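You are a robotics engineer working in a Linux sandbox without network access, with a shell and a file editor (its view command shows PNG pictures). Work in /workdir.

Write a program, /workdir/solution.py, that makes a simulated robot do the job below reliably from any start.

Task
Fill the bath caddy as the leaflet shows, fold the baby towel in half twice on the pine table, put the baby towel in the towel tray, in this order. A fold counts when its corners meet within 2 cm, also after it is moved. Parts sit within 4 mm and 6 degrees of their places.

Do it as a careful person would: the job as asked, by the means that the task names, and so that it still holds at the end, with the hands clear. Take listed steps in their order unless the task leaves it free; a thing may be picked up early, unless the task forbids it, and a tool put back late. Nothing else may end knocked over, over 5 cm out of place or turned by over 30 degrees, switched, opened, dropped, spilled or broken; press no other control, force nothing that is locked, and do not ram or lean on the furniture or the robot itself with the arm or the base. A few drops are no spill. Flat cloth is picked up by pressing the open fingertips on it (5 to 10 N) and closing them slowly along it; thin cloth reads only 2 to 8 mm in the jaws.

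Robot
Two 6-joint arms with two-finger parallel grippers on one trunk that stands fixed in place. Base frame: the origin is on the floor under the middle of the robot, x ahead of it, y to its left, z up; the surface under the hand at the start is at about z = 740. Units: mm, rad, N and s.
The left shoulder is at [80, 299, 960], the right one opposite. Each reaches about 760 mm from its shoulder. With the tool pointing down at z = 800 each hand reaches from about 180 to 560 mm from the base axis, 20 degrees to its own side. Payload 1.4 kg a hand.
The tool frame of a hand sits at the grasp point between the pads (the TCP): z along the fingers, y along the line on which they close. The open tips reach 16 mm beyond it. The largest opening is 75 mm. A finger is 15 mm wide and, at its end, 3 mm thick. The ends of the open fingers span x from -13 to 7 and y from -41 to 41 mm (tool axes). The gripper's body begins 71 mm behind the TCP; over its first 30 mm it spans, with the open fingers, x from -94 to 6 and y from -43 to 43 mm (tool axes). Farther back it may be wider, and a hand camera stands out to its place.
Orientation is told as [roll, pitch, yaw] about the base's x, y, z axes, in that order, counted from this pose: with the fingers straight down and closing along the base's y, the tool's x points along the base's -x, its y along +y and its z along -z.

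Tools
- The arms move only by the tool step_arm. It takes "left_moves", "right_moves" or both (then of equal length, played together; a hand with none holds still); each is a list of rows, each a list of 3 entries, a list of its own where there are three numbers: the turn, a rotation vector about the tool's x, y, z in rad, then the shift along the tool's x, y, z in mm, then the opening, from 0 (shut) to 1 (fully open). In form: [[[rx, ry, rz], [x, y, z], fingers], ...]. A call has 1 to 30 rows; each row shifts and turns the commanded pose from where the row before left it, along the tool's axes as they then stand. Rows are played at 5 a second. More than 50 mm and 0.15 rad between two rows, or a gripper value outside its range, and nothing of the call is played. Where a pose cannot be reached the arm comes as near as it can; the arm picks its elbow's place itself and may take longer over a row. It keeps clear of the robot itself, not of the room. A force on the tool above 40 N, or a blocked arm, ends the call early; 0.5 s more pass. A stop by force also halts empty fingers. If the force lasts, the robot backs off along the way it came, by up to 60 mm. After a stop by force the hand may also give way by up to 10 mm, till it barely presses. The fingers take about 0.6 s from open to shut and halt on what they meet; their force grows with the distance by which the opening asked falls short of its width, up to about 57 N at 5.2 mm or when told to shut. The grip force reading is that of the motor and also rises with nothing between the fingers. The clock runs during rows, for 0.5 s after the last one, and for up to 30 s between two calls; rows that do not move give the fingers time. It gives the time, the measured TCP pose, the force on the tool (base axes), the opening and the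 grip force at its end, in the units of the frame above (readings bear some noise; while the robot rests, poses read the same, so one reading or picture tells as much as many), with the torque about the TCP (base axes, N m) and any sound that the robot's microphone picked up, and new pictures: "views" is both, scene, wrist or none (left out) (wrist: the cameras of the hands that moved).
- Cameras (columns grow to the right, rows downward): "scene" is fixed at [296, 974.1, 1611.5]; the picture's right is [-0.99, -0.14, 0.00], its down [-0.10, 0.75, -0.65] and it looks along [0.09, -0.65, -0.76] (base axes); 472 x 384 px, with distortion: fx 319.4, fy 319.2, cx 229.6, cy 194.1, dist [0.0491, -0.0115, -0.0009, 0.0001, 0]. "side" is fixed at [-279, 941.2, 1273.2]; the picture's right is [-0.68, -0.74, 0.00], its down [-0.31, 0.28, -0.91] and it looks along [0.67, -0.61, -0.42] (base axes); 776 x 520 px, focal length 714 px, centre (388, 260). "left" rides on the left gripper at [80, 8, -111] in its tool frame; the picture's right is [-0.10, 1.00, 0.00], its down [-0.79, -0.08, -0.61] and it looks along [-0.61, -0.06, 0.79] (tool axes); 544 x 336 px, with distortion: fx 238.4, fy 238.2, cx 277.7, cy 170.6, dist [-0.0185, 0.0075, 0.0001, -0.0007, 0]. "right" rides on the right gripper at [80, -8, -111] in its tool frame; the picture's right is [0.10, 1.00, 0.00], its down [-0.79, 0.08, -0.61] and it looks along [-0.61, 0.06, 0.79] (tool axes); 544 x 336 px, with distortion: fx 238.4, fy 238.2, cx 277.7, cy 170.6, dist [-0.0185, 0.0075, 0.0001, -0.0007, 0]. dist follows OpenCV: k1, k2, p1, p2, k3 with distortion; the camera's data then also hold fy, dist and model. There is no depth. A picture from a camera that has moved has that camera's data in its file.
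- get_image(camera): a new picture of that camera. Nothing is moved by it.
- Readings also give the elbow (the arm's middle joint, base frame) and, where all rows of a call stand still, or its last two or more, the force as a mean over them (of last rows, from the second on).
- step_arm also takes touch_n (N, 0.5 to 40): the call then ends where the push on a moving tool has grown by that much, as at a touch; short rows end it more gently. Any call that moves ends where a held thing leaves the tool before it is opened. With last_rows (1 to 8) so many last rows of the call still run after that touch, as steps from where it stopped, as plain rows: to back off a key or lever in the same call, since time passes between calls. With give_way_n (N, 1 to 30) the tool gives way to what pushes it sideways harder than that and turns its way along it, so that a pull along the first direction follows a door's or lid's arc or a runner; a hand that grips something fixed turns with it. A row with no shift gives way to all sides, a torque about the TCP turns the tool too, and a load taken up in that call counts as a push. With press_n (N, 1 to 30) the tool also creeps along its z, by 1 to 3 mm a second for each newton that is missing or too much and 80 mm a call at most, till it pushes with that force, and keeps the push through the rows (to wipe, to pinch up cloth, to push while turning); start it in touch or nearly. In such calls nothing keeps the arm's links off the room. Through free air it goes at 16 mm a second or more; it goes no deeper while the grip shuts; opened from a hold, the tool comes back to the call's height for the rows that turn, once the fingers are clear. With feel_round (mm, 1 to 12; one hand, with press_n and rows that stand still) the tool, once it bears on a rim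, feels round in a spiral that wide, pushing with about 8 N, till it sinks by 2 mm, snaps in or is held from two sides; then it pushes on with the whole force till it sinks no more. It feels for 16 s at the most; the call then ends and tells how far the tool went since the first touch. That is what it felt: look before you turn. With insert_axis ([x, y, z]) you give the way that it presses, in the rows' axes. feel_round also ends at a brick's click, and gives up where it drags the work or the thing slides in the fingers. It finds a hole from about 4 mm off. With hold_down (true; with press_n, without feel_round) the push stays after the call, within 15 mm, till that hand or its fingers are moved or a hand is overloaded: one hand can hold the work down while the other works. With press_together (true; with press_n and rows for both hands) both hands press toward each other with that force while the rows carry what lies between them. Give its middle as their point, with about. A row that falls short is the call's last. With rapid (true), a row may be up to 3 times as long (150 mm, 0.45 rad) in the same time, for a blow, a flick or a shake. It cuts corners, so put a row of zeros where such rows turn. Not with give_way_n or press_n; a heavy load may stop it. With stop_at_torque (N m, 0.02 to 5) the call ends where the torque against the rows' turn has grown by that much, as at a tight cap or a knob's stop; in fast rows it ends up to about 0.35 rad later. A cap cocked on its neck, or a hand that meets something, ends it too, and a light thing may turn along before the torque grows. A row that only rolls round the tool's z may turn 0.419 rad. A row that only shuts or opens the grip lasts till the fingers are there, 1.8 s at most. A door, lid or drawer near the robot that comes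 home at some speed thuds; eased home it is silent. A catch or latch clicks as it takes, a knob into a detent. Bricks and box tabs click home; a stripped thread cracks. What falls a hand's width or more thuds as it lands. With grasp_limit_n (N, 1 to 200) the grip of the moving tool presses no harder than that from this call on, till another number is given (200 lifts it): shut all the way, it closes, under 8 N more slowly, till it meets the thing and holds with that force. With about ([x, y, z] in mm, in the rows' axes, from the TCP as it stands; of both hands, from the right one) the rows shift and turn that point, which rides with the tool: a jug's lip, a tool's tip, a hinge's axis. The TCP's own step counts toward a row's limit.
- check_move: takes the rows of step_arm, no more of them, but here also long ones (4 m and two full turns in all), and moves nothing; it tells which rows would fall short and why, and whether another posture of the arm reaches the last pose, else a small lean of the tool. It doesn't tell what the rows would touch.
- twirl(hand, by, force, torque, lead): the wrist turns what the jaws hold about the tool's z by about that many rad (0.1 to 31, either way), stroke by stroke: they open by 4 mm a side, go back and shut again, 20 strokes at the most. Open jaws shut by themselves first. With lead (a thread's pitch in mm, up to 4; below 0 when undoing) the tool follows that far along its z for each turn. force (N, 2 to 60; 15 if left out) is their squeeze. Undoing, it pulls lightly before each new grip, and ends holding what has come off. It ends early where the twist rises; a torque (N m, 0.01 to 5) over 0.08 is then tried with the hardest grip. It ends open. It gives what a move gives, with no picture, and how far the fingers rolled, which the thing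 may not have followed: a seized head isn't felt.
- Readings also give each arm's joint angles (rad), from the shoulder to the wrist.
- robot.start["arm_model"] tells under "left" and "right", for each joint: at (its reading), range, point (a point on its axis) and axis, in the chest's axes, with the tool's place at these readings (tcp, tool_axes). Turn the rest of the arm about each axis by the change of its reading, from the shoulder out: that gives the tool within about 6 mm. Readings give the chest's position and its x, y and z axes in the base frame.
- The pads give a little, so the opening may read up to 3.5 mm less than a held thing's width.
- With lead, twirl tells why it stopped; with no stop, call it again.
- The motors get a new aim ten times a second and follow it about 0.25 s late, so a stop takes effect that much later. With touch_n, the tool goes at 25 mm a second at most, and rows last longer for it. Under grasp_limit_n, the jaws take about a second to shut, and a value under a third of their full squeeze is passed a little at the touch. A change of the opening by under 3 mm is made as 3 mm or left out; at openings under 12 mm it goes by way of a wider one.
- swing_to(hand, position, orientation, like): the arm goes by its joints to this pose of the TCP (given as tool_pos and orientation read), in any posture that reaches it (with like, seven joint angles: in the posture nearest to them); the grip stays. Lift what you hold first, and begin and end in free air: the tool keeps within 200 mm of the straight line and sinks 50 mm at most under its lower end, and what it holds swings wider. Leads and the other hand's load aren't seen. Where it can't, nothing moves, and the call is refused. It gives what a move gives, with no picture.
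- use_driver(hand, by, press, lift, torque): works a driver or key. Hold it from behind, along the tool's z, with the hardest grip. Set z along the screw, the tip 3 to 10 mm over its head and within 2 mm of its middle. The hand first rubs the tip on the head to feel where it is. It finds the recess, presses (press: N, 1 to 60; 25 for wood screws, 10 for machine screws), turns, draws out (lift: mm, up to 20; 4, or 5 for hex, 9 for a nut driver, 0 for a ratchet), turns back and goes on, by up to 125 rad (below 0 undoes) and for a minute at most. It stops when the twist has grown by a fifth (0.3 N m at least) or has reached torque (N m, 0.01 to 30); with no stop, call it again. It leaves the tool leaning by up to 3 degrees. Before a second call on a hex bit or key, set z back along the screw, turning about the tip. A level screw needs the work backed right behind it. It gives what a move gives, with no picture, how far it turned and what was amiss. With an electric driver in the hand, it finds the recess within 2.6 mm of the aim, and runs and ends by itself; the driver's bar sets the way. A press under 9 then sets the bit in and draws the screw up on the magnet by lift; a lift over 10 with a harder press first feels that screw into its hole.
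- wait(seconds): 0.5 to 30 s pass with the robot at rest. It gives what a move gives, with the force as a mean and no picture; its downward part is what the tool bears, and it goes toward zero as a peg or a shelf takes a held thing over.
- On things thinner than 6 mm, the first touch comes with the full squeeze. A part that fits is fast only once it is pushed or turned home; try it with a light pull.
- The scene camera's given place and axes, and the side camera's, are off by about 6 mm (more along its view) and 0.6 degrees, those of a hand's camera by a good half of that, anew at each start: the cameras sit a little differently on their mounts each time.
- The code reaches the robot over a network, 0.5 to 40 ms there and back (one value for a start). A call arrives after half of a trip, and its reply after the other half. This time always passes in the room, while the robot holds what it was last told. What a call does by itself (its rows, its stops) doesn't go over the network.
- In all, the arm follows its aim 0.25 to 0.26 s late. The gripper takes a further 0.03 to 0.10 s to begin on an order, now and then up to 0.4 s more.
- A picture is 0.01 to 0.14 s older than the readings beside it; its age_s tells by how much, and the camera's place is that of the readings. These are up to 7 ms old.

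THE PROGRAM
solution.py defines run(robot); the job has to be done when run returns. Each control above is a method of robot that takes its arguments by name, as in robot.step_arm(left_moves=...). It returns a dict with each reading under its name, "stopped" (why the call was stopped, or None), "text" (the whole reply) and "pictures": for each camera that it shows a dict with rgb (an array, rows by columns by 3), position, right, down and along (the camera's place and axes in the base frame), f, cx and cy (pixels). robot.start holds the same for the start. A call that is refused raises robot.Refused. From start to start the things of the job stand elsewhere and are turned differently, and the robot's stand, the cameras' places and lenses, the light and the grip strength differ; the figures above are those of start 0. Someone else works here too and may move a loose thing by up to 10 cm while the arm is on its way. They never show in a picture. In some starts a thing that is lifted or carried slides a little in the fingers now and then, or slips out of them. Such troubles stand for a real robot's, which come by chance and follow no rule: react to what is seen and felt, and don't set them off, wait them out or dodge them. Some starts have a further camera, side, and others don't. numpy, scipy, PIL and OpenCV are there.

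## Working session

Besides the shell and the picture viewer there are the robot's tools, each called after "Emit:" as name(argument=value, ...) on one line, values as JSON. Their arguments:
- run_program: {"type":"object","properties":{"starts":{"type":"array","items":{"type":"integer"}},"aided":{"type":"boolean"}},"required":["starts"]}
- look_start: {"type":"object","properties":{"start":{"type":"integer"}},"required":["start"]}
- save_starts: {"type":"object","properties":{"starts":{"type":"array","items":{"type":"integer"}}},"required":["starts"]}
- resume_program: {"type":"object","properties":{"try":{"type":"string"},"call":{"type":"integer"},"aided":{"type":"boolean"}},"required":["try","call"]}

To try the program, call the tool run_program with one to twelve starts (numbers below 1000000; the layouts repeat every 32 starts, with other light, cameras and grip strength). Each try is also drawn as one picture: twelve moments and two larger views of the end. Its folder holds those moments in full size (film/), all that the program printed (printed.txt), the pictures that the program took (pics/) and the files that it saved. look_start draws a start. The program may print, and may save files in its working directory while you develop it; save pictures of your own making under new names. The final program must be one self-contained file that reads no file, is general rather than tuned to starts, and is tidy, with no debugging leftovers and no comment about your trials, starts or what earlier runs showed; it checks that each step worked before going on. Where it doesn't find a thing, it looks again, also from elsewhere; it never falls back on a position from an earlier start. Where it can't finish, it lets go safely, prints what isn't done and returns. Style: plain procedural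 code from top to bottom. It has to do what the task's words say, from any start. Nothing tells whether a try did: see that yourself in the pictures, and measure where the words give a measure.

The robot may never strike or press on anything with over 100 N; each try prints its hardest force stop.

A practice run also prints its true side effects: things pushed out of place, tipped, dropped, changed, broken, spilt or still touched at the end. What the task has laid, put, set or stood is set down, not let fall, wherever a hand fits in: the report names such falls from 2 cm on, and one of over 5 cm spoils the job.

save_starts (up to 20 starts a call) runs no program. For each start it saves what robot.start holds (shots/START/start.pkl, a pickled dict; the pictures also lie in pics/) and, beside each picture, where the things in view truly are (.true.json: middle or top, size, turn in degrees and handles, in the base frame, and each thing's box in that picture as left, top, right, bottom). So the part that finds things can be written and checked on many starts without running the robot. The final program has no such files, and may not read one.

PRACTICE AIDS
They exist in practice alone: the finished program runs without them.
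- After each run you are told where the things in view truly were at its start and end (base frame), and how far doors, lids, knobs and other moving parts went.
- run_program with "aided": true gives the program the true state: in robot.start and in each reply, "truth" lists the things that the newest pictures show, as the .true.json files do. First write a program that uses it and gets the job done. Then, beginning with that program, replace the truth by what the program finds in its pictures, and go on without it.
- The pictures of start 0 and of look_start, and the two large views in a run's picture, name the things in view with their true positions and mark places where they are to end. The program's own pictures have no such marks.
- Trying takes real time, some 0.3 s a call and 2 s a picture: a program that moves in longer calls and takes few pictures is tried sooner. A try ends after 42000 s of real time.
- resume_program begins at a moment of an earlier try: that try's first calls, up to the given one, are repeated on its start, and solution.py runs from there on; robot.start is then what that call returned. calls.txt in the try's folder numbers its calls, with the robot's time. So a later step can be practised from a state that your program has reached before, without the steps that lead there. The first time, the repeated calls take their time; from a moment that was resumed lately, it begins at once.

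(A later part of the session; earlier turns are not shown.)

View /workdir/tmp/a.png

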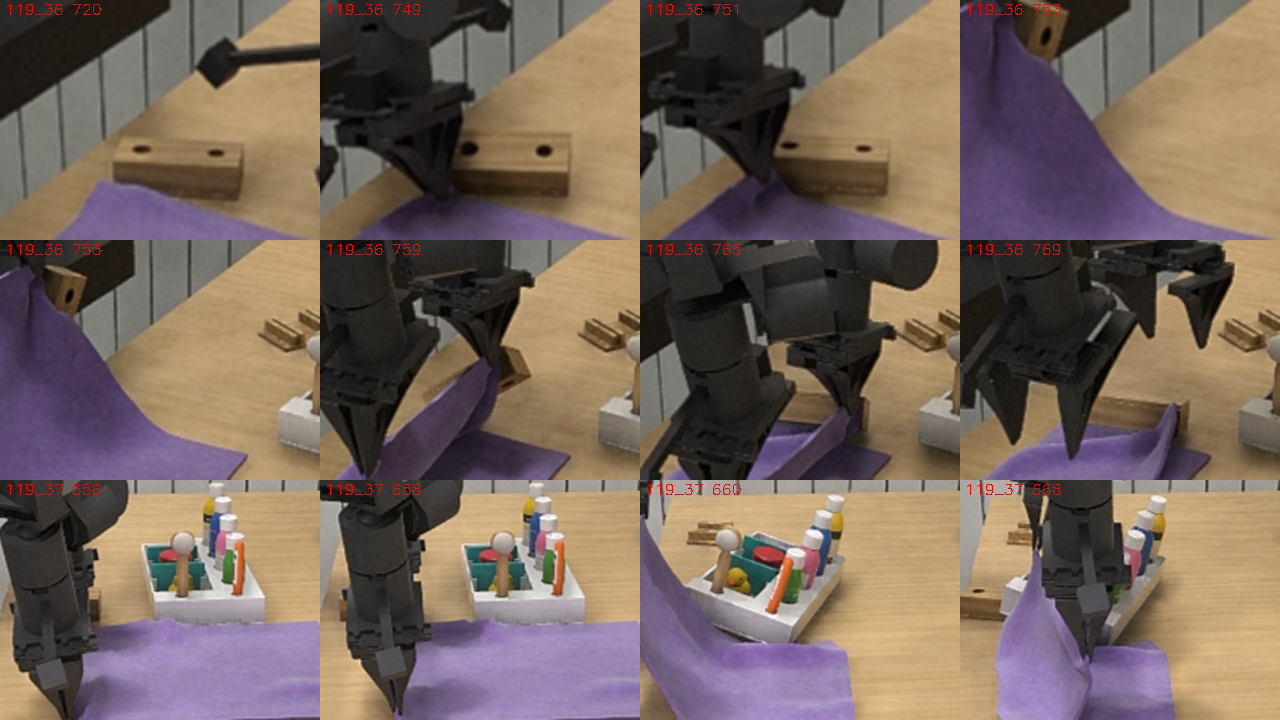

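```bash
cd /workdir && wc -l src/* && cat dev/build.sh
```

```text
    21 src/p0_head.py
   359 src/p1_arm.py
    29 src/p1b_solids.py
   270 src/p2_cam.py
   164 src/p3_see.py
   160 src/p4_things.py
   237 src/p5_plan.py
   454 src/p6_caddy.py
   513 src/p7_towel.py
    37 src/p8_run.py
  2244 total
#!/bin/bash
# build.sh [tail files...] : concatenates src parts and dev tails into solution.py
cd /workdir; cat src/p*.py "$@" > solution.py; cat src/p*.py > dev/lib.py
mkdir -p /tmp/bchk; cd /tmp/bchk; python3 - <<'P'
import runpy,ast,builtins
g=runpy.run_path('/workdir/solution.py');t=ast.parse(open('/workdir/solution.py').read())
bound={n.id for n in ast.walk(t) if isinstance(n,ast.Name) and not isinstance(n.ctx,ast.Load)}|{n.arg for n in ast.walk(t) if isinstance(n,ast.arg)}|{n.name for n in ast.walk(t) if isinstance(n,(ast.FunctionDef,ast.ExceptHandler,ast.alias))}
print('built; undefined:',sorted({n.id for n in ast.walk(t) if isinstance(n,ast.Name)}-bound-set(g)-set(dir(builtins))))
P
```

```bash
cd /workdir && cat src/p0_head.py src/p1_arm.py src/p8_run.py
```

```text
"""Fill the bath caddy, fold the baby towel twice and lay it in the towel tray.

Both arms are first calibrated on the caddy with their hand cameras. After that every
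thing is measured in a picture just before it is gripped, in the hand, and in its place.
Units are mm and rad, in the base frame.
"""
from itertools import product
from types import SimpleNamespace as Record

import cv2
import numpy as np
from scipy.optimize import least_squares
from scipy.spatial.transform import Rotation

TABLE = 740.0
UP = np.array([0.0, 0.0, 1.0])


class Trouble(Exception):
    """A step did not work out; the text says why."""


# ---------------------------------------------------------------- kinematics

DOWNWARD = np.diag([-1.0, 1.0, -1.0])
WRIST_TO_TCP = np.array([44.0, 0.0, 166.3])
FOREARM = np.hypot(60.0, 245.0)
JOINT_LOW = np.array([-1.9, -1.535, 0.035, -1.535, -1.535, -2.059])
JOINT_HIGH = np.array([1.9, 2.059, 3.054, 1.535, 1.535, 2.059])


def rot_x(a):
    c, s = np.cos(a), np.sin(a)
    return np.array([[1, 0, 0], [0, c, -s], [0, s, c]])


def rot_y(a):
    c, s = np.cos(a), np.sin(a)
    return np.array([[c, 0, s], [0, 1, 0], [-s, 0, c]])


def rot_z(a):
    c, s = np.cos(a), np.sin(a)
    return np.array([[c, -s, 0], [s, c, 0], [0, 0, 1]])


def rot(vector):
    return cv2.Rodrigues(np.array(vector, float))[0]


def rot_vector(R):
    return Rotation.from_matrix(R).as_rotvec()


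def unit(vector):
    return vector / np.linalg.norm(vector)


def wrap(a, period=2 * np.pi):
    return (a + period / 2) % period - period / 2


def yaw_of(R):
    return np.arctan2(R[1, 0], R[0, 0])


def compose(a, b):
    return a[0] + a[1] @ b[0], a[1] @ b[1]


def invert(pose):
    return -pose[1].T @ pose[0], pose[1].T


def placed(points, pose):
    return points @ pose[1].T + pose[0]


def tool_axes(yaw, lean=0.0):
    """Fingers closing level, across the direction yaw, with their tips leaning toward it."""
    return rot_z(yaw) @ rot_y(-lean) @ DOWNWARD


def shoulder(arm):
    return np.array([60.0, 300.0 * arm.side, 960.0]) + arm.shift


def as_drawn(arm):
    """The arm without its calibration, as its readings have it."""
    return Record(side=arm.side, shift=np.zeros(3), tilt=np.eye(3))


def heading(arm, point):
    return np.arctan2(point[1] - 300.0 * arm.side, point[0] - 60.0)


def chain(arm, q):
    """The tool's pose, and a point on and the direction of each joint's axis."""
    base = arm.tilt @ rot_z(q[0])
    upper = base @ rot_y(q[1])
    fore = upper @ rot_y(q[2])
    hand = fore @ rot_y(q[3])
    R = hand @ rot_x(q[4]) @ rot_z(q[5])
    points = shoulder(arm) + np.cumsum(
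        [np.zeros(3), base[:, 0] * 20, upper[:, 2] * 264, fore @ [-60, 0, 245], hand[:, 2] * 74, np.zeros(3)], 0)
    axes = np.array([base[:, 2], base[:, 1], base[:, 1], base[:, 1], hand[:, 0], R[:, 2]])
    return points[5] + R @ WRIST_TO_TCP, R, points, axes


def forward(arm, q):
    return chain(arm, q)[:2]


def inverse(arm, p, R):
    """Joint angles for a tool pose, or None beyond the arm's length."""
    w = (p - R @ WRIST_TO_TCP - shoulder(arm)) @ arm.tilt
    turn = np.arctan2(w[1], w[0])
    M = rot_z(-turn) @ arm.tilt.T @ R
    pitch = np.arctan2(M[0, 2], M[2, 2]) % (2 * np.pi)
    N = rot_y(-pitch) @ M
    u, v = np.hypot(w[0], w[1]) - 20 - 74 * np.sin(pitch), w[2] - 74 * np.cos(pitch)
    c = (u * u + v * v - 264 ** 2 - FOREARM ** 2) / (2 * 264 * FOREARM)
    if abs(c) > 1:
        return None
    bend = np.arccos(c)
    q1 = np.arctan2(u, v) - np.arctan2(FOREARM * np.sin(bend), 264 + FOREARM * np.cos(bend))
    q2 = bend + np.arctan2(60, 245)
    return np.array([turn, q1, q2, pitch - q1 - q2, np.arctan2(-N[1, 2], N[2, 2]), np.arctan2(-N[0, 1], N[0, 0])])


def motors_for(arm, p, R):
    """Motor angles that bring the calibrated tool to a pose, or None."""
    q = inverse(arm, np.asarray(p, float), R)
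    return None if q is None else q - arm.offsets


def slack(q):
    """How far a posture is from the ends of the joints and from the stretched elbow."""
    if q is None:
        return -1.0
    return min((q - JOINT_LOW).min(), (JOINT_HIGH - q).min(), (q[2] - 0.42) / 2)


def elbow_bend(arm, q):
    """The elbow's angle, less what a forward shift of the shoulder takes of it. Under about 1, the tool strays from its readings."""
    return 0.24 + np.arccos(min(np.cos(q[2] - 0.24) + max(arm.shift[0], 0) / 129, 1))


def reaches(arm, p, R, margin=0.04):
    return slack(motors_for(arm, p, R)) > margin


# -------------------------------------------------------------------- motion
# A joint sticks until its command leads it by a certain angle. That lead is added
# to the commands, and trimmed from the readings wherever the arm stops in free air.

GEAR_PLAY = np.array([0.35, 0.06, 0.025, 0.06, 0.1, 0.12])
PLAY_ENDS = np.array([0.008, 0.04, 0.03, 0.03, 0.03, 0.03])
RUN_IN = np.array([[0.006, 0.008, 0.012, 0.012, 0.008, 0.01], [0.006, 0.026, 0.012, 0.012, 0.008, 0.01]])
STIFFNESS = np.array([80, 80, 80, 10, 10, 10]) * 1000.0
ROW_UNITS = np.repeat([np.radians(0.01), 0.1], 3)


def read_pose(reply, hand):
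    R = Rotation.from_euler("xyz", reply[hand + "_orientation"]).as_matrix() @ DOWNWARD
    return np.array(reply[hand + "_tool_pos"], float), R


def take_readings(arm, reply):
    q = inverse(as_drawn(arm), *read_pose(reply, arm.hand))
    arm.q = arm.q if q is None else q
    arm.width = reply[arm.hand + "_gripper_width"]


def new_arm(robot, hand):
    arm = Record(robot=robot, hand=hand, side=1 if hand == "left" else -1, grip=1.0, q=None,
                 offsets=np.zeros(6), shift=np.zeros(3), tilt=np.eye(3), trim=np.zeros((2, 6)), remainder=np.zeros(6))
    take_readings(arm, robot.start)
    arm.command = arm.q.copy()
    p, R = read_pose(robot.start, hand)
    view = view_of(robot.start["pictures"][hand])
    arm.mount = arm.given_mount = (R.T @ (view.p - p), R.T @ view.R)
    return arm


def new_arms(robot):
    both = [new_arm(robot, "left"), new_arm(robot, "right")]
    for arm in both:
        arm.both = both
    return both


def gear_angles(arm):
    """The motor angles less the play that the motors' pull takes up."""
    return arm.q - GEAR_PLAY * np.clip(arm.command - arm.q, -PLAY_ENDS, PLAY_ENDS)


def tool_pose(arm):
    return forward(arm, gear_angles(arm) + arm.offsets)


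def leads(arm, q):
    """The leads at which the joints begin to turn backward (row 0) and forward (row 1)."""
    reach = np.linalg.norm((chain(arm, q)[2][4] - shoulder(arm))[:2])
    band = np.array([6.5, 6 + 0.048 * reach, 16.5, 18, 16, 13]) * 1e-3
    middle = np.array([0, -4, 0, -1, 0, 0]) * 1e-3
    return np.array([middle - band, middle + band]) + arm.trim


def row_between(arm, a, b, grip):
    """The row from one joint command to another; what its rounding loses is carried over."""
    (pa, Ra), (pb, Rb) = forward(arm, a), forward(arm, b)
    wanted = np.r_[rot_vector(Ra.T @ Rb), Ra.T @ (pb - pa)] + arm.remainder
    row = np.round(wanted / ROW_UNITS) * ROW_UNITS
    arm.remainder = wanted - row
    return [row[:3].tolist(), row[3:].tolist(), float(grip)]


def row_size(arm, a, b):
    """The way between two joint commands, as a share of the longest row."""
    (pa, Ra), (pb, Rb) = forward(arm, a), forward(arm, b)
    return max(np.linalg.norm(pb - pa) / 45, np.linalg.norm(rot_vector(Ra.T @ Rb)) / 0.135)


def regain_command(arm, reply):
    """Where either arm was stopped, or this one fell short, its command is unknown: set it to the pose that the arm has."""
    take_readings(arm, reply)
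    arm.command, arm.remainder = arm.q.copy(), np.zeros(6)
    try:
        take_readings(arm, arm.robot.swing_to(hand=arm.hand, position=reply[arm.hand + "_tool_pos"], like=reply[arm.hand + "_joint angles"],
                                              orientation=reply[arm.hand + "_orientation"]))
    except arm.robot.Refused:
        pass


def play(tracks, **options):
    """Send joint commands. A track is (arm, commands, openings); all are equally long."""
    arms = [track[0] for track in tracks]
    rows, sent = [], [[arm.command for arm in arms]]
    for k in range(len(tracks[0][1])):
        starts, goals = sent[-1], [np.clip(track[1][k], JOINT_LOW + 0.002, JOINT_HIGH - 0.002) for track in tracks]
        parts = 1
        while any(row_size(arm, a + (b - a) * n / parts, a + (b - a) * (n + 1) / parts) > 1
                  for arm, a, b in zip(arms, starts, goals) for n in range(parts)):
            parts += 1
        for n in range(parts):
            sent.append([a + (b - a) * (n + 1) / parts for a, b in zip(starts, goals)])
            rows.append([row_between(arm, a, b, track[2][k]) for arm, a, b, track in zip(arms, sent[-2], sent[-1], tracks)])
    for first in range(0, len(rows), 30):
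        last = min(first + 30, len(rows))
        moves = {arm.hand + "_moves": [row[i] for row in rows[first:last]] for i, arm in enumerate(arms)}
        try:
            reply = arms[0].robot.step_arm(**moves, **options)
        except arms[0].robot.Refused as refusal:
            raise Trouble("a move was refused: %s" % refusal)
        for i, arm in enumerate(arms):
            take_readings(arm, reply)
            arm.command, arm.grip = sent[last][i], rows[last - 1][i][2]
        if reply["stopped"]:
            for arm in arms[0].both:
                regain_command(arm, reply)
            raise Trouble(str(reply["stopped"]))
    return reply


def with_leads(arm, postures):
    """Commands that make the joints follow a list of postures, and each joint's last run in one direction."""
    lead, at, run, commands = arm.command - arm.q, arm.q.copy(), np.zeros(6), []
    for q in postures:
        step = np.where(np.abs(q - at) > 0.0012, q - at, 0)
        backward, onward = leads(arm, q)
        lead = np.where(step > 0, onward, np.where(step < 0, backward, lead))
        run = np.where(run * step < 0, step, run + step)
        at = at + step
        commands.append(at + lead)
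    return commands, run


def follow(*tracks, rest=1, learn=0.15, settle=0, **options):
    """Run (arm, postures) tracks together and come to rest; learn is 0 where the tool may touch something.
    Settling rows hardly move, and even out the scatter of the last step."""
    plans = [(arm, *with_leads(arm, postures)) for arm, postures in tracks]
    ends = [0.0005 * (k % 2) for k in range(1, settle + 1)] + [0] * rest
    reply = play([(arm, commands + [commands[-1] + end * np.sign(run) for end in ends], [arm.grip] * (len(commands) + len(ends)))
                  for arm, commands, run in plans], **options)
    for (arm, postures), (_, _, run) in zip(tracks, plans):
        for j in np.flatnonzero(np.abs(run) > 0.003):
            arm.trim[int(run[j] > 0), j] += learn * np.clip(postures[-1][j] - arm.q[j], -0.02, 0.02)
        arm.trim = arm.trim.clip(-0.03, 0.03)
        if learn and np.abs(postures[-1] - arm.q).max() > 0.05:
            regain_command(arm, reply)
            arm.trim[:] = 0
    return reply


def line(arm, start, end, step, about=np.zeros(3), count=None):
    """Postures on the straight way between two tool poses; about is the tool's point that goes straight."""
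    (pa, Ra), (pb, Rb) = start, end
    a, b = pa + Ra @ about, np.asarray(pb, float) + Rb @ about
    turn = rot_vector(Ra.T @ Rb)
    count = count or int(max(np.linalg.norm(b - a) / step, np.linalg.norm(turn) / (step * 0.004))) + 1
    postures = []
    for k in range(1, count + 1):
        R = Ra @ rot(turn * k / count)
        postures.append(motors_for(arm, a + (b - a) * k / count - R @ about, R))
    if min(slack(q) for q in postures) < -0.03:
        raise Trouble("a pose is out of reach")
    return postures


def run_in(arm, p, R, back, rows=4):
    """Postures that come to a pose from p + back so that every joint ends turning one known way."""
    goal, start = motors_for(arm, p, R), motors_for(arm, p + back, R)
    if goal is None or start is None:
        raise Trouble("a pose is out of reach")
    way = np.where(goal - start < -0.002, -1, 1)
    span = way * np.maximum(np.abs(goal - start), np.where(way > 0, RUN_IN[1], RUN_IN[0]))
    return [goal - span * k / rows for k in (rows, *range(rows, -1, -1))]


def move(arm, p, R, back=None, within=2.0, tries=4, step=30.0, about=np.zeros(3)):
    """Go straight to a pose. With back, arrive from that offset, again and again till the tool's
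    point about is within so many mm. Gives the error left."""
    p = np.asarray(p, float)
    if back is None:
        follow((arm, line(arm, tool_pose(arm), (p, R), step, about)))
    for attempt in range(0 if back is None else tries):
        way = line(arm, tool_pose(arm), (p + back, R), step, about)[:-1]
        follow((arm, way + run_in(arm, p, R, back)), learn=0.6 / (1 + 0.4 * attempt), settle=4)
        error = miss(arm, p, R, about)
        if np.linalg.norm(error - 0.6 * back * (error @ back) / (back @ back)) < within:
            break
        if attempt and np.linalg.norm(error) > 9:
            raise Trouble("the hand did not get to its goal")
    return miss(arm, p, R, about)


def miss(arm, p, R, about=np.zeros(3)):
    """The way from where the tool's point about is to where a pose puts it."""
    at, axes = tool_pose(arm)
    return p - at + (R - axes) @ about


def sink(arm, p, R, about, depth):
    """From a pose that was reached from above, go on down step by step till the tool bears on something.
    Gives the way from that pose to where the tool's point about met it, or to the end."""
    before = motors_for(arm, p, R)
    lead, ways = arm.command - before, [-miss(arm, p, R, about)]
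    drops = np.unique(np.minimum(np.cumsum([0, 3, 3, 3, 3] + [4] * 20), depth))
    for k in range(1, len(drops)):
        q = line(arm, (p, R), (p - drops[k] * UP, R), 0, count=1)[0]
        play([(arm, [q + lead + end * np.sign(q - before) for end in (0, 0.0005, 0, 0)], [arm.grip] * 4)])
        ways.append(-miss(arm, p, R, about))
        if k > 2 and ways[k - 2][2] - ways[k][2] < 0.45 * (drops[k] - drops[k - 2]):
            return np.r_[ways[k - 1][:2], ways[k][2]]
        before = q
    return ways[-1]


def push_with(arm, force):
    """Let a tool that bears on something push with a further force."""
    p, _, points, axes = chain(arm, arm.q + arm.offsets)
    more = np.cross(axes, p - points) @ force / STIFFNESS
    play([(arm, [arm.command + more * k / 3 for k in (1, 2, 3, 3)], [arm.grip] * 4)])


def joint_line(start, goal, step=0.09):
    count = int(np.abs(goal - start).max() / step) + 1
    return [start + (goal - start) * (k + 1) / count for k in range(count)]


def swing(arm, goal):
    """Go by the joints to a posture."""
    follow((arm, joint_line(arm.q, goal)), rest=3, learn=0.15)


def set_fingers(arm, opening, rows=1, **options):
    """Go to an opening in mm, evenly over so many rows."""
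    grips = np.linspace(min(arm.grip, max(arm.width, opening) / 75), opening / 75, rows + 1)[1:].clip(0, 1)
    return play([(arm, [arm.command] * (rows + 1), [*grips, grips[-1]])], **options)


# ------------------------------------------------------------------- the job

def calibrate_arms(world):
    """Find the caddy, and calibrate one arm after the other on it."""
    left, right = world.arms
    aside = [300, -330, 1000], tool_axes(0, 0.1)
    swing(right, motors_for(right, *aside))
    world.caddy = calibrate(left, find_caddy(left), [100, 100, 300], 8)
    swing(left, motors_for(left, [200, 600, 1000], tool_axes(1.1)))
    calibrate(right, world.caddy, [0.5, 0.5, 2], 7)
    swing(right, motors_for(right, *aside))


def what_is_left(world):
    """The parts of the job that are not done, for a program that has to stop."""
    left = ["the %s is not in its place in the caddy" % thing.name for thing in world.things if not thing.placed]
    return left + ["the towel is not folded twice"] * (world.folds < 2) + ["the towel is not in the tray"]


def run(robot):
    world = Record(arms=new_arms(robot), things=leaflet_parts(),
                   caddy=None, leaflet=None, tray=None, stands={}, stood=[], doubted=True, folds=0, eased=False)
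    try:
        calibrate_arms(world)
        fill_caddy(world.arms[0], world)
        fold_and_put_away(world)
        doubts = ["the %s does not sit quite right" % thing.name for thing in world.things if thing.askew]
        print("The caddy is filled, and the towel lies folded in the tray. Not done: %s." % ("; ".join(doubts) or "nothing"))
    except Trouble as trouble:
        print("Stopped, because %s. Not done: %s." % (trouble, "; ".join(what_is_left(world))))
    try:
        if world.caddy is not None:
            stand_back(world, [])
    except Trouble as trouble:
        print("While taking the hands away: %s" % trouble)
```

```bash
cd /workdir && sed -n 1,290p src/p7_towel.py
```

```text
# ---------------------------------------------------------- seeing the towel
# An edge's frame lies at its middle, with x into the cloth.

TOWEL_LENGTH, TOWEL_WIDTH = 338.0, 260.0
TOWEL_SHAPES = [(345, 260), (175, 266), (178, 138)]
TRAY_PARTS = [(block(228, 188, (0, 18, 4), (28, 18, 0)), "sky")]
TRAY_SOLID = (0, 0, 114, 94, 18, 0, 28)


def with_tray(world):
    return gather(bodies(world) + [(world.tray, [TRAY_SOLID])])


def patch_box(views, colour, height):
    """The frame and the size of the least rectangle round the largest patch of a colour on a level, or None."""
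    centre = np.array([450.0, -50.0])
    charts = [from_above(view, colour_map(view, colour), centre, (800, 1200), TABLE + height, 2.0) for view in views]
    share = sum(chart * seen for chart, seen in charts) / (sum(seen for _, seen in charts) + 0.01)
    rims = cv2.findContours(cv2.morphologyEx(np.uint8(share > 0.4), cv2.MORPH_OPEN, np.ones((3, 3))), cv2.RETR_EXTERNAL, cv2.CHAIN_APPROX_NONE)[0]
    rims = [rim for rim in rims if cv2.contourArea(rim) > 2000]
    if not rims:
        return None
    rim = max(rims, key=cv2.contourArea)
    R = rot_z(wrap(np.radians(cv2.minAreaRect(rim)[2]), np.pi / 2))
    points = (centre + 2 * rim[:, 0] - np.array(share.shape[::-1]) + 1) @ R[:2, :2]
    return (R @ np.r_[(points.min(0) + points.max(0)) / 2, TABLE], R), np.ptp(points, axis=0) + 2


def edge_of(frame, size, quarter, height):
    """An edge of a rectangle and its half length: the near, right, far or left one for quarter 0 to 3."""
    R = frame[1] @ rot_z(quarter * np.pi / 2)
    return (frame[0] - R[:, 0] * size[quarter % 2] / 2 + height * UP, R), size[1 - quarter % 2] / 2


def cloth_ends(view, spots, outward, search, screens):
    """How far out from each spot the picture shows the cloth to end, and where it shows that plainly."""
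    offsets = np.arange(-search - 6, search + 6.01, 0.5)
    points = spots[:, None] + offsets[:, None] * outward
    pixels = project(view, points).reshape(*points.shape[:2], 2)
    seen = in_sight(view, pixels) & ~screened(view.p, points.reshape(-1, 3), screens).reshape(points.shape[:2])
    cloth, unseen = np.cumsum(sample(colour_map(view, "purple"), pixels), 1), np.cumsum(~seen, 1)
    drop = (2 * cloth[:, 12:-12] - cloth[:, :-24] - cloth[:, 24:]) / 12 * (unseen[:, 24:] == unseen[:, :-24])
    return offsets[12 + drop.argmax(1)], drop.max(1) > 0.6


def see_edge(views, edge, half, screens, search=35):
    """An edge of the towel and its half length, as pictures show it and the two edges beside it; None if they don't."""
    for reach in (search, 12):
        lines = [(np.array([[0, y, 0] for y in np.linspace(15 - half, half - 15, 24)]), np.array([-1, 0, 0]))]
        lines += [(np.array([[x, side * half, 0] for x in range(15, 100, 7)]), np.array([0, side, 0])) for side in (1, -1)]
        rows = []
        for (spots, outward), view in product(lines, views):
            found, plain = cloth_ends(view, placed(spots, edge), edge[1] @ outward, reach, screens)
            rows += [[*outward[:2], abs(outward[1]), np.cross(spot, outward)[2] * 1e-3, gap] for spot, gap in zip(spots[plain], found[plain])]
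        rows = np.reshape(rows, (-1, 5))
        if (rows[:, 2] == 0).sum() < 6 or (rows[:, 2] == 1).sum() < 4:
            return None
        step = robust_step(rows[:, :4], -rows[:, 4], reach / 6, np.diag(1 / np.square([40, 40, 5, 100])), np.zeros(4))[0]
        edge, half = compose(edge, (np.r_[step[:2], 0], rot_z(step[3] * 1e-3))), half + step[2]
    return edge, half


def corner_offset(view, edge, side, screens):
    """How far the corner on one side of a long edge lies from where that edge has it, by one picture alone."""
    lines = [([[0, side * y, 0] for y in range(55, 121, 5)], [-1, 0, 0]), ([[x, side * TOWEL_WIDTH / 2, 0] for x in range(7, 50, 3)], [0, side, 0])]
    ends = [(edge[1] @ outward, *cloth_ends(view, placed(np.array(spots, float), edge), edge[1] @ outward, 14, screens)) for spots, outward in lines]
    return sum((outward * np.median(found[plain]) for outward, found, plain in ends if plain.sum() > 3), np.zeros(3))


def hover_at(arm, world, point):
    """Go to high above a point, with the camera on the table ahead."""
    lean = np.interp(np.linalg.norm(point[:2] - shoulder(arm)[:2]), [260, 390, 450, 510], [-0.08, 0.14, 0.28, 0.48])
    R = rot_z(heading(arm, point)) @ rot_y(-lean) @ tool_axes(-heading(arm, point))
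    follow((arm, travel(arm, world, lifted(arm, (np.r_[point[:2], TABLE], R), 250))), rest=2)


def view_table(arm, world, place):
    hover_at(arm, world, np.array(place, float))
    return look(arm)


def see_towel(world):
    """The towel's outline in pictures from both hands, and how often that shows it to be folded (None: crumpled)."""
    views = []
    for places in ([(250, 270), (250, -160)], [(390, 200), (390, -90)], [(300, 420), (330, -330)]):
        views += [view_table(arm, world, place) for arm, place in zip(world.arms, places)]
        box = patch_box(views, "purple", 8)
        if box and len(views) > 2:
            folds = [k for k, shape in enumerate(TOWEL_SHAPES) if np.abs(box[1] - shape).max() < 28]
            return Record(views=views, frame=box[0], size=box[1], folds=folds[0] if folds else None)
    raise Trouble("the towel was not found")


def towel_edge(world, towel, quarter):
    height = (3, 7, 14)[towel.folds]
    found = see_edge(towel.views, *edge_of(*patch_box(towel.views, "purple", height), quarter, height), with_tray(world))
    if found is None:
        raise Trouble("the towel's edge was not seen")
    return found


def tray_in(view, world):
    """Find the tray in a picture, where it was or where its colour is. Its frame has x along its long sides."""
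    guesses = [world.tray] if world.tray else []
    box = patch_box([view], "sky", 28)
    if box and np.abs(np.sort(box[1])[::-1] - np.multiply(TRAY_SOLID[2:4], 2)).max() < 20:
        (p, R), size = box
        guesses.append((p, rot_z(wrap(yaw_of(R) + (size[0] < size[1]) * np.pi / 2, np.pi))))
    fits = [fit_outline([view], TRAY_PARTS, pose, freedom(pose, [10, 10, 3], [10, 10, 60]), None, (12, 8, 5, 3, 2, 2)) for pose in guesses]
    (p, R), share, count = max(fits, key=lambda fit: fit[1] * fit[2], default=((None, None), 0, 0))
    if share < 0.55 or count < 60:
        return None
    world.tray = levelled((np.r_[p[:2], TABLE], R))
    return world.tray


def see_tray(arm, world):
    for place in [(330, -250), (400, -330), (400, -150), (270, -400), (480, -280)]:
        tray = tray_in(view_table(arm, world, place), world)
        if tray:
            return tray
    raise Trouble("the towel tray was not found")


# --------------------------------------------------------- handling the towel
# An edge is taken between one finger on the cloth and one on the table beside it.
# The hand is placed by a point of its own, most often the pinch between the tips.

PINCH = np.array([1.0, 0.0, 12.0])
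TILTS = np.arange(-0.7, 0.71, 0.05)


def cloth_pose(arm, solids, point, inward, sense, scoop, aside, opening=None):
    """The tool's pose for a pinch at a point, with the jaws closing along inward, and how awkward it is. The tips tilt
    to the left by aside, and inward as nearly by scoop as reach and solids allow. With an opening, the inner tip
    is over the point and the lower one on the table."""
    across = np.cross(UP, inward)
    upright = rot(aside * inward) @ tool_axes(np.arctan2(sense * across[1], sense * across[0]))
    best = Record(cost=np.inf, pose=None)
    for dislike, ahead in sorted((16 * (ahead - scoop) ** 2, ahead) for ahead in ([scoop] if opening else TILTS)):
        if dislike > best.cost:
            break
        R = rot(-ahead * across) @ upright
        p = point - R @ PINCH
        if opening:
            tips = [R @ [1, side * (opening / 2 + 1.5), 16] for side in (-sense, sense)]
            p = np.r_[(point - tips[0])[:2], TABLE + 1 - min(tips[0][2], tips[1][2])]
        q = motors_for(arm, p, R)
        if slack(q) > 0.06:
            body = arm_spheres(arm, q, hand_spheres(opening) if opening else PALM)
            gap = min(clearance(body, solids), lowest(body[-len(PALM) - 3:]) - TABLE - 15)
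            cost = dislike + (max(1.05 - elbow_bend(arm, q), 0) / 0.3) ** 2 + max(2 - gap, 0) ** 2
            best = Record(cost=cost, pose=(p, R)) if cost < best.cost else best
    return best


def beside(world, arm, pose, margin=40):
    """The solids in the way of one arm while the other holds a pose, if any."""
    spheres = [] if pose is None else arm_spheres(arm, motors_for(arm, *pose), PALM) + [0, 0, 0, margin]
    return gather(bodies(world) + [((np.array([x, y, z]), np.eye(3)), [(0, 0, r, r, r, -r, r)]) for x, y, z, r in spheres])


def glide(arms, paths, step=18.0, **options):
    """Take each arm's pinch straight through the poses of its path, all arms in step."""
    ways, postures = [[tool_pose(arm), *path] for arm, path in zip(arms, paths)], [[] for _ in arms]
    for k in range(1, len(ways[0])):
        count = max(len(line(arm, way[k - 1], way[k], step, PINCH)) for arm, way in zip(arms, ways))
        for arm, way, run in zip(arms, ways, postures):
            run += line(arm, way[k - 1], way[k], step, PINCH, count)
    reply = follow(*zip(arms, postures), **options)
    gaps = [compose(invert(path[-1]), tool_pose(arm)) for arm, path in zip(arms, paths)]
    if any(np.linalg.norm(p) + 150 * np.linalg.norm(rot_vector(R)) > 45 for p, R in gaps):
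        for arm in arms:
            regain_command(arm, reply)
        raise Trouble("the arms fell short of their goal")


def set_jaws(arms, opening):
    """Go to an opening at once. A halt because the cloth moves in the jaws does no harm."""
    for _ in range(2):
        try:
            return play([(arm, [arm.command] * 2, [opening / 75] * 2) for arm in arms], grasp_limit_n=200)
        except Trouble as trouble:
            print("While working the jaws: %s" % trouble)


def hover_over(arms, world, poses, opening):
    """Bring the open hands over poses; two hands come from the sides."""
    for arm, (p, R) in list(zip(arms, poses))[::-1]:
        arm.grip = opening / 75
        wide = lifted(arm, (p + [10, 50 * arm.side, 0], R), 140) if len(arms) > 1 else lifted(arm, (p, R), 70)
        follow((arm, travel(arm, world, wide)), rest=2)
    if len(arms) > 1:
        glide(arms, [[lifted(arm, pose, height) for height in (130, 70)] for arm, pose in zip(arms, poses)], step=25, rest=2)


def press_on(arms, poses, depth, inside=np.zeros(3)):
    """From above, press the fingertips on the cloth. Gives the poses that the hands then strive for.
    Close to the tray they come down further inside, and make room by going outward."""
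    stops = [(inside, 45), (inside, 19), (0, 19), (0, 10)] if inside.any() else [(0, 10)]
    glide(arms, [[lifted(arm, (p + aside, R), height) for aside, height in stops] for arm, (p, R) in zip(arms, poses)], step=10, learn=0.6)
    pressed = [(p - depth * (UP + 0.3 * rot_z(heading(arm, p))[:, 0]), R) for arm, (p, R) in zip(arms, poses)]
    try:
        glide(arms, [[pose] for pose in pressed], step=6, learn=0)
    except Trouble as trouble:
        print("While pressing on the towel: %s" % trouble)
        pressed = [((p + pose[0]) / 2, R) for (p, R), pose in zip(pressed, poses)]
        glide(arms, [[pose] for pose in pressed], step=6, learn=0)
    if any(miss(arm, *pose, PINCH)[2] < -12 for arm, pose in zip(arms, poses)):
        raise Trouble("a finger came down on something")
    return pressed


def shut_from_outside(arm, pose, way, opening):
    """Shut the jaws while the hand goes a way inward, so that the inner finger doesn't drag the top layer."""
    commands = with_leads(arm, line(arm, pose, (pose[0] + way, pose[1]), 1, count=4))[0]
    grips = [width / 75 * (width > 12) for width in np.linspace(opening, 0, 5)[1:]]
    try:
        play([(arm, commands + commands[-1:], grips + [0])], grasp_limit_n=200)
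    except Trouble as trouble:
        print("While working the jaws: %s" % trouble)
        set_jaws([arm], 0)


def release(arms, opening):
    """Let the cloth go and rise from it."""
    set_jaws(arms, opening)
    for height, step in ((30, 10), (50, 25)):
        glide(arms, [[lifted(arm, tool_pose(arm), height)] for arm in arms], step=step, learn=0)


def hand_poses(world, hold, frame, knot):
    """The poses of the holding hands at a knot (x, y, height, scoop) of a frame whose x points into the cloth
    as it lay, and their cost. At height 0 the open fingers stand on the cloth."""
    (x, y, height, scoop), poses, cost = knot, [], 0
    for arm, aside, offset in zip(hold.arms, hold.asides, hold.offsets):
        point = np.r_[(placed(np.array([x, y + arm.side * (hold.taut if height else hold.apart) / 2, 0]), frame) + offset)[:2], TABLE + height]
        way = cloth_pose(arm, beside(world, hold.arms[0], poses[0] if poses else None), point, frame[1][:, 0], 1 if poses else -1,
                         scoop, aside, None if height else hold.opening)
        poses, cost = poses + [way.pose], cost + way.cost
    return poses, cost


def reachable_poses(world, hold, frame, knot):
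    poses, cost = hand_poses(world, hold, frame, knot)
    if np.isinf(cost + hold.cost):
        raise Trouble("the towel is out of reach")
    return poses


def plan_hold(world, arms, grip, stops):
    """A grip with its arms, its cost, and for each arm the sideways tilt that best suits all stops (frame, knot).
    That tilt stays the same till the release, or the hand would twist the cloth."""
    hold = Record(**vars(grip), arms=arms, asides=[], offsets=[np.zeros(3)] * len(arms), cost=np.inf)
    for count, arm in enumerate(arms):
        chosen, hold.cost = hold.asides[:count], np.inf
        for dislike, aside in sorted((grip.upright * (aside + arm.side * grip.splay) ** 2, aside) for aside in TILTS):
            if dislike < hold.cost:
                trial = Record(**{**vars(hold), "asides": chosen + [aside]})
                cost = dislike + sum(hand_poses(world, trial, *stop)[1] for stop in stops)
                hold.cost, hold.asides = min((hold.cost, hold.asides), (cost, trial.asides))
        if np.isinf(hold.cost):
            break
    return hold


def stand_back(world, busy):
    for arm in world.arms:
        if all(arm is not other for other in busy):
            hover_at(arm, world, shoulder(arm) + [190, 60 * arm.side, 0])


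def take_edge(world, hold, found):
    """Look at an edge of the towel from close by and grip it. Gives its frame."""
    stand_back(world, hold.arms)
    hover_over(hold.arms, world, reachable_poses(world, hold, found[0], hold.start), hold.opening)
    views = [look(arm) for arm in hold.arms]
    close = see_edge(views, *found, with_tray(world), 20)
    if close is None or np.linalg.norm(close[0][0] - found[0][0]) > 15:
        raise Trouble("the towel is not where it was")
    if hold.apart:
        hold.offsets = [corner_offset(view, close[0], arm.side, with_tray(world)) for arm, view in zip(hold.arms, views)]
    else:
        tray_in(views[0], world)
    poses, inward = reachable_poses(world, hold, close[0], hold.start), close[0][1][:, 0]
    fingers = finger_spheres(hold.opening)
    gap = clearance(np.c_[placed(fingers[:, :3], poses[-1]), fingers[:, 3]], gather([(world.tray, [TRAY_SOLID])]))
    pressed = press_on(hold.arms, poses, hold.depth, np.clip(8 - gap, 0, 24) * inward)
```

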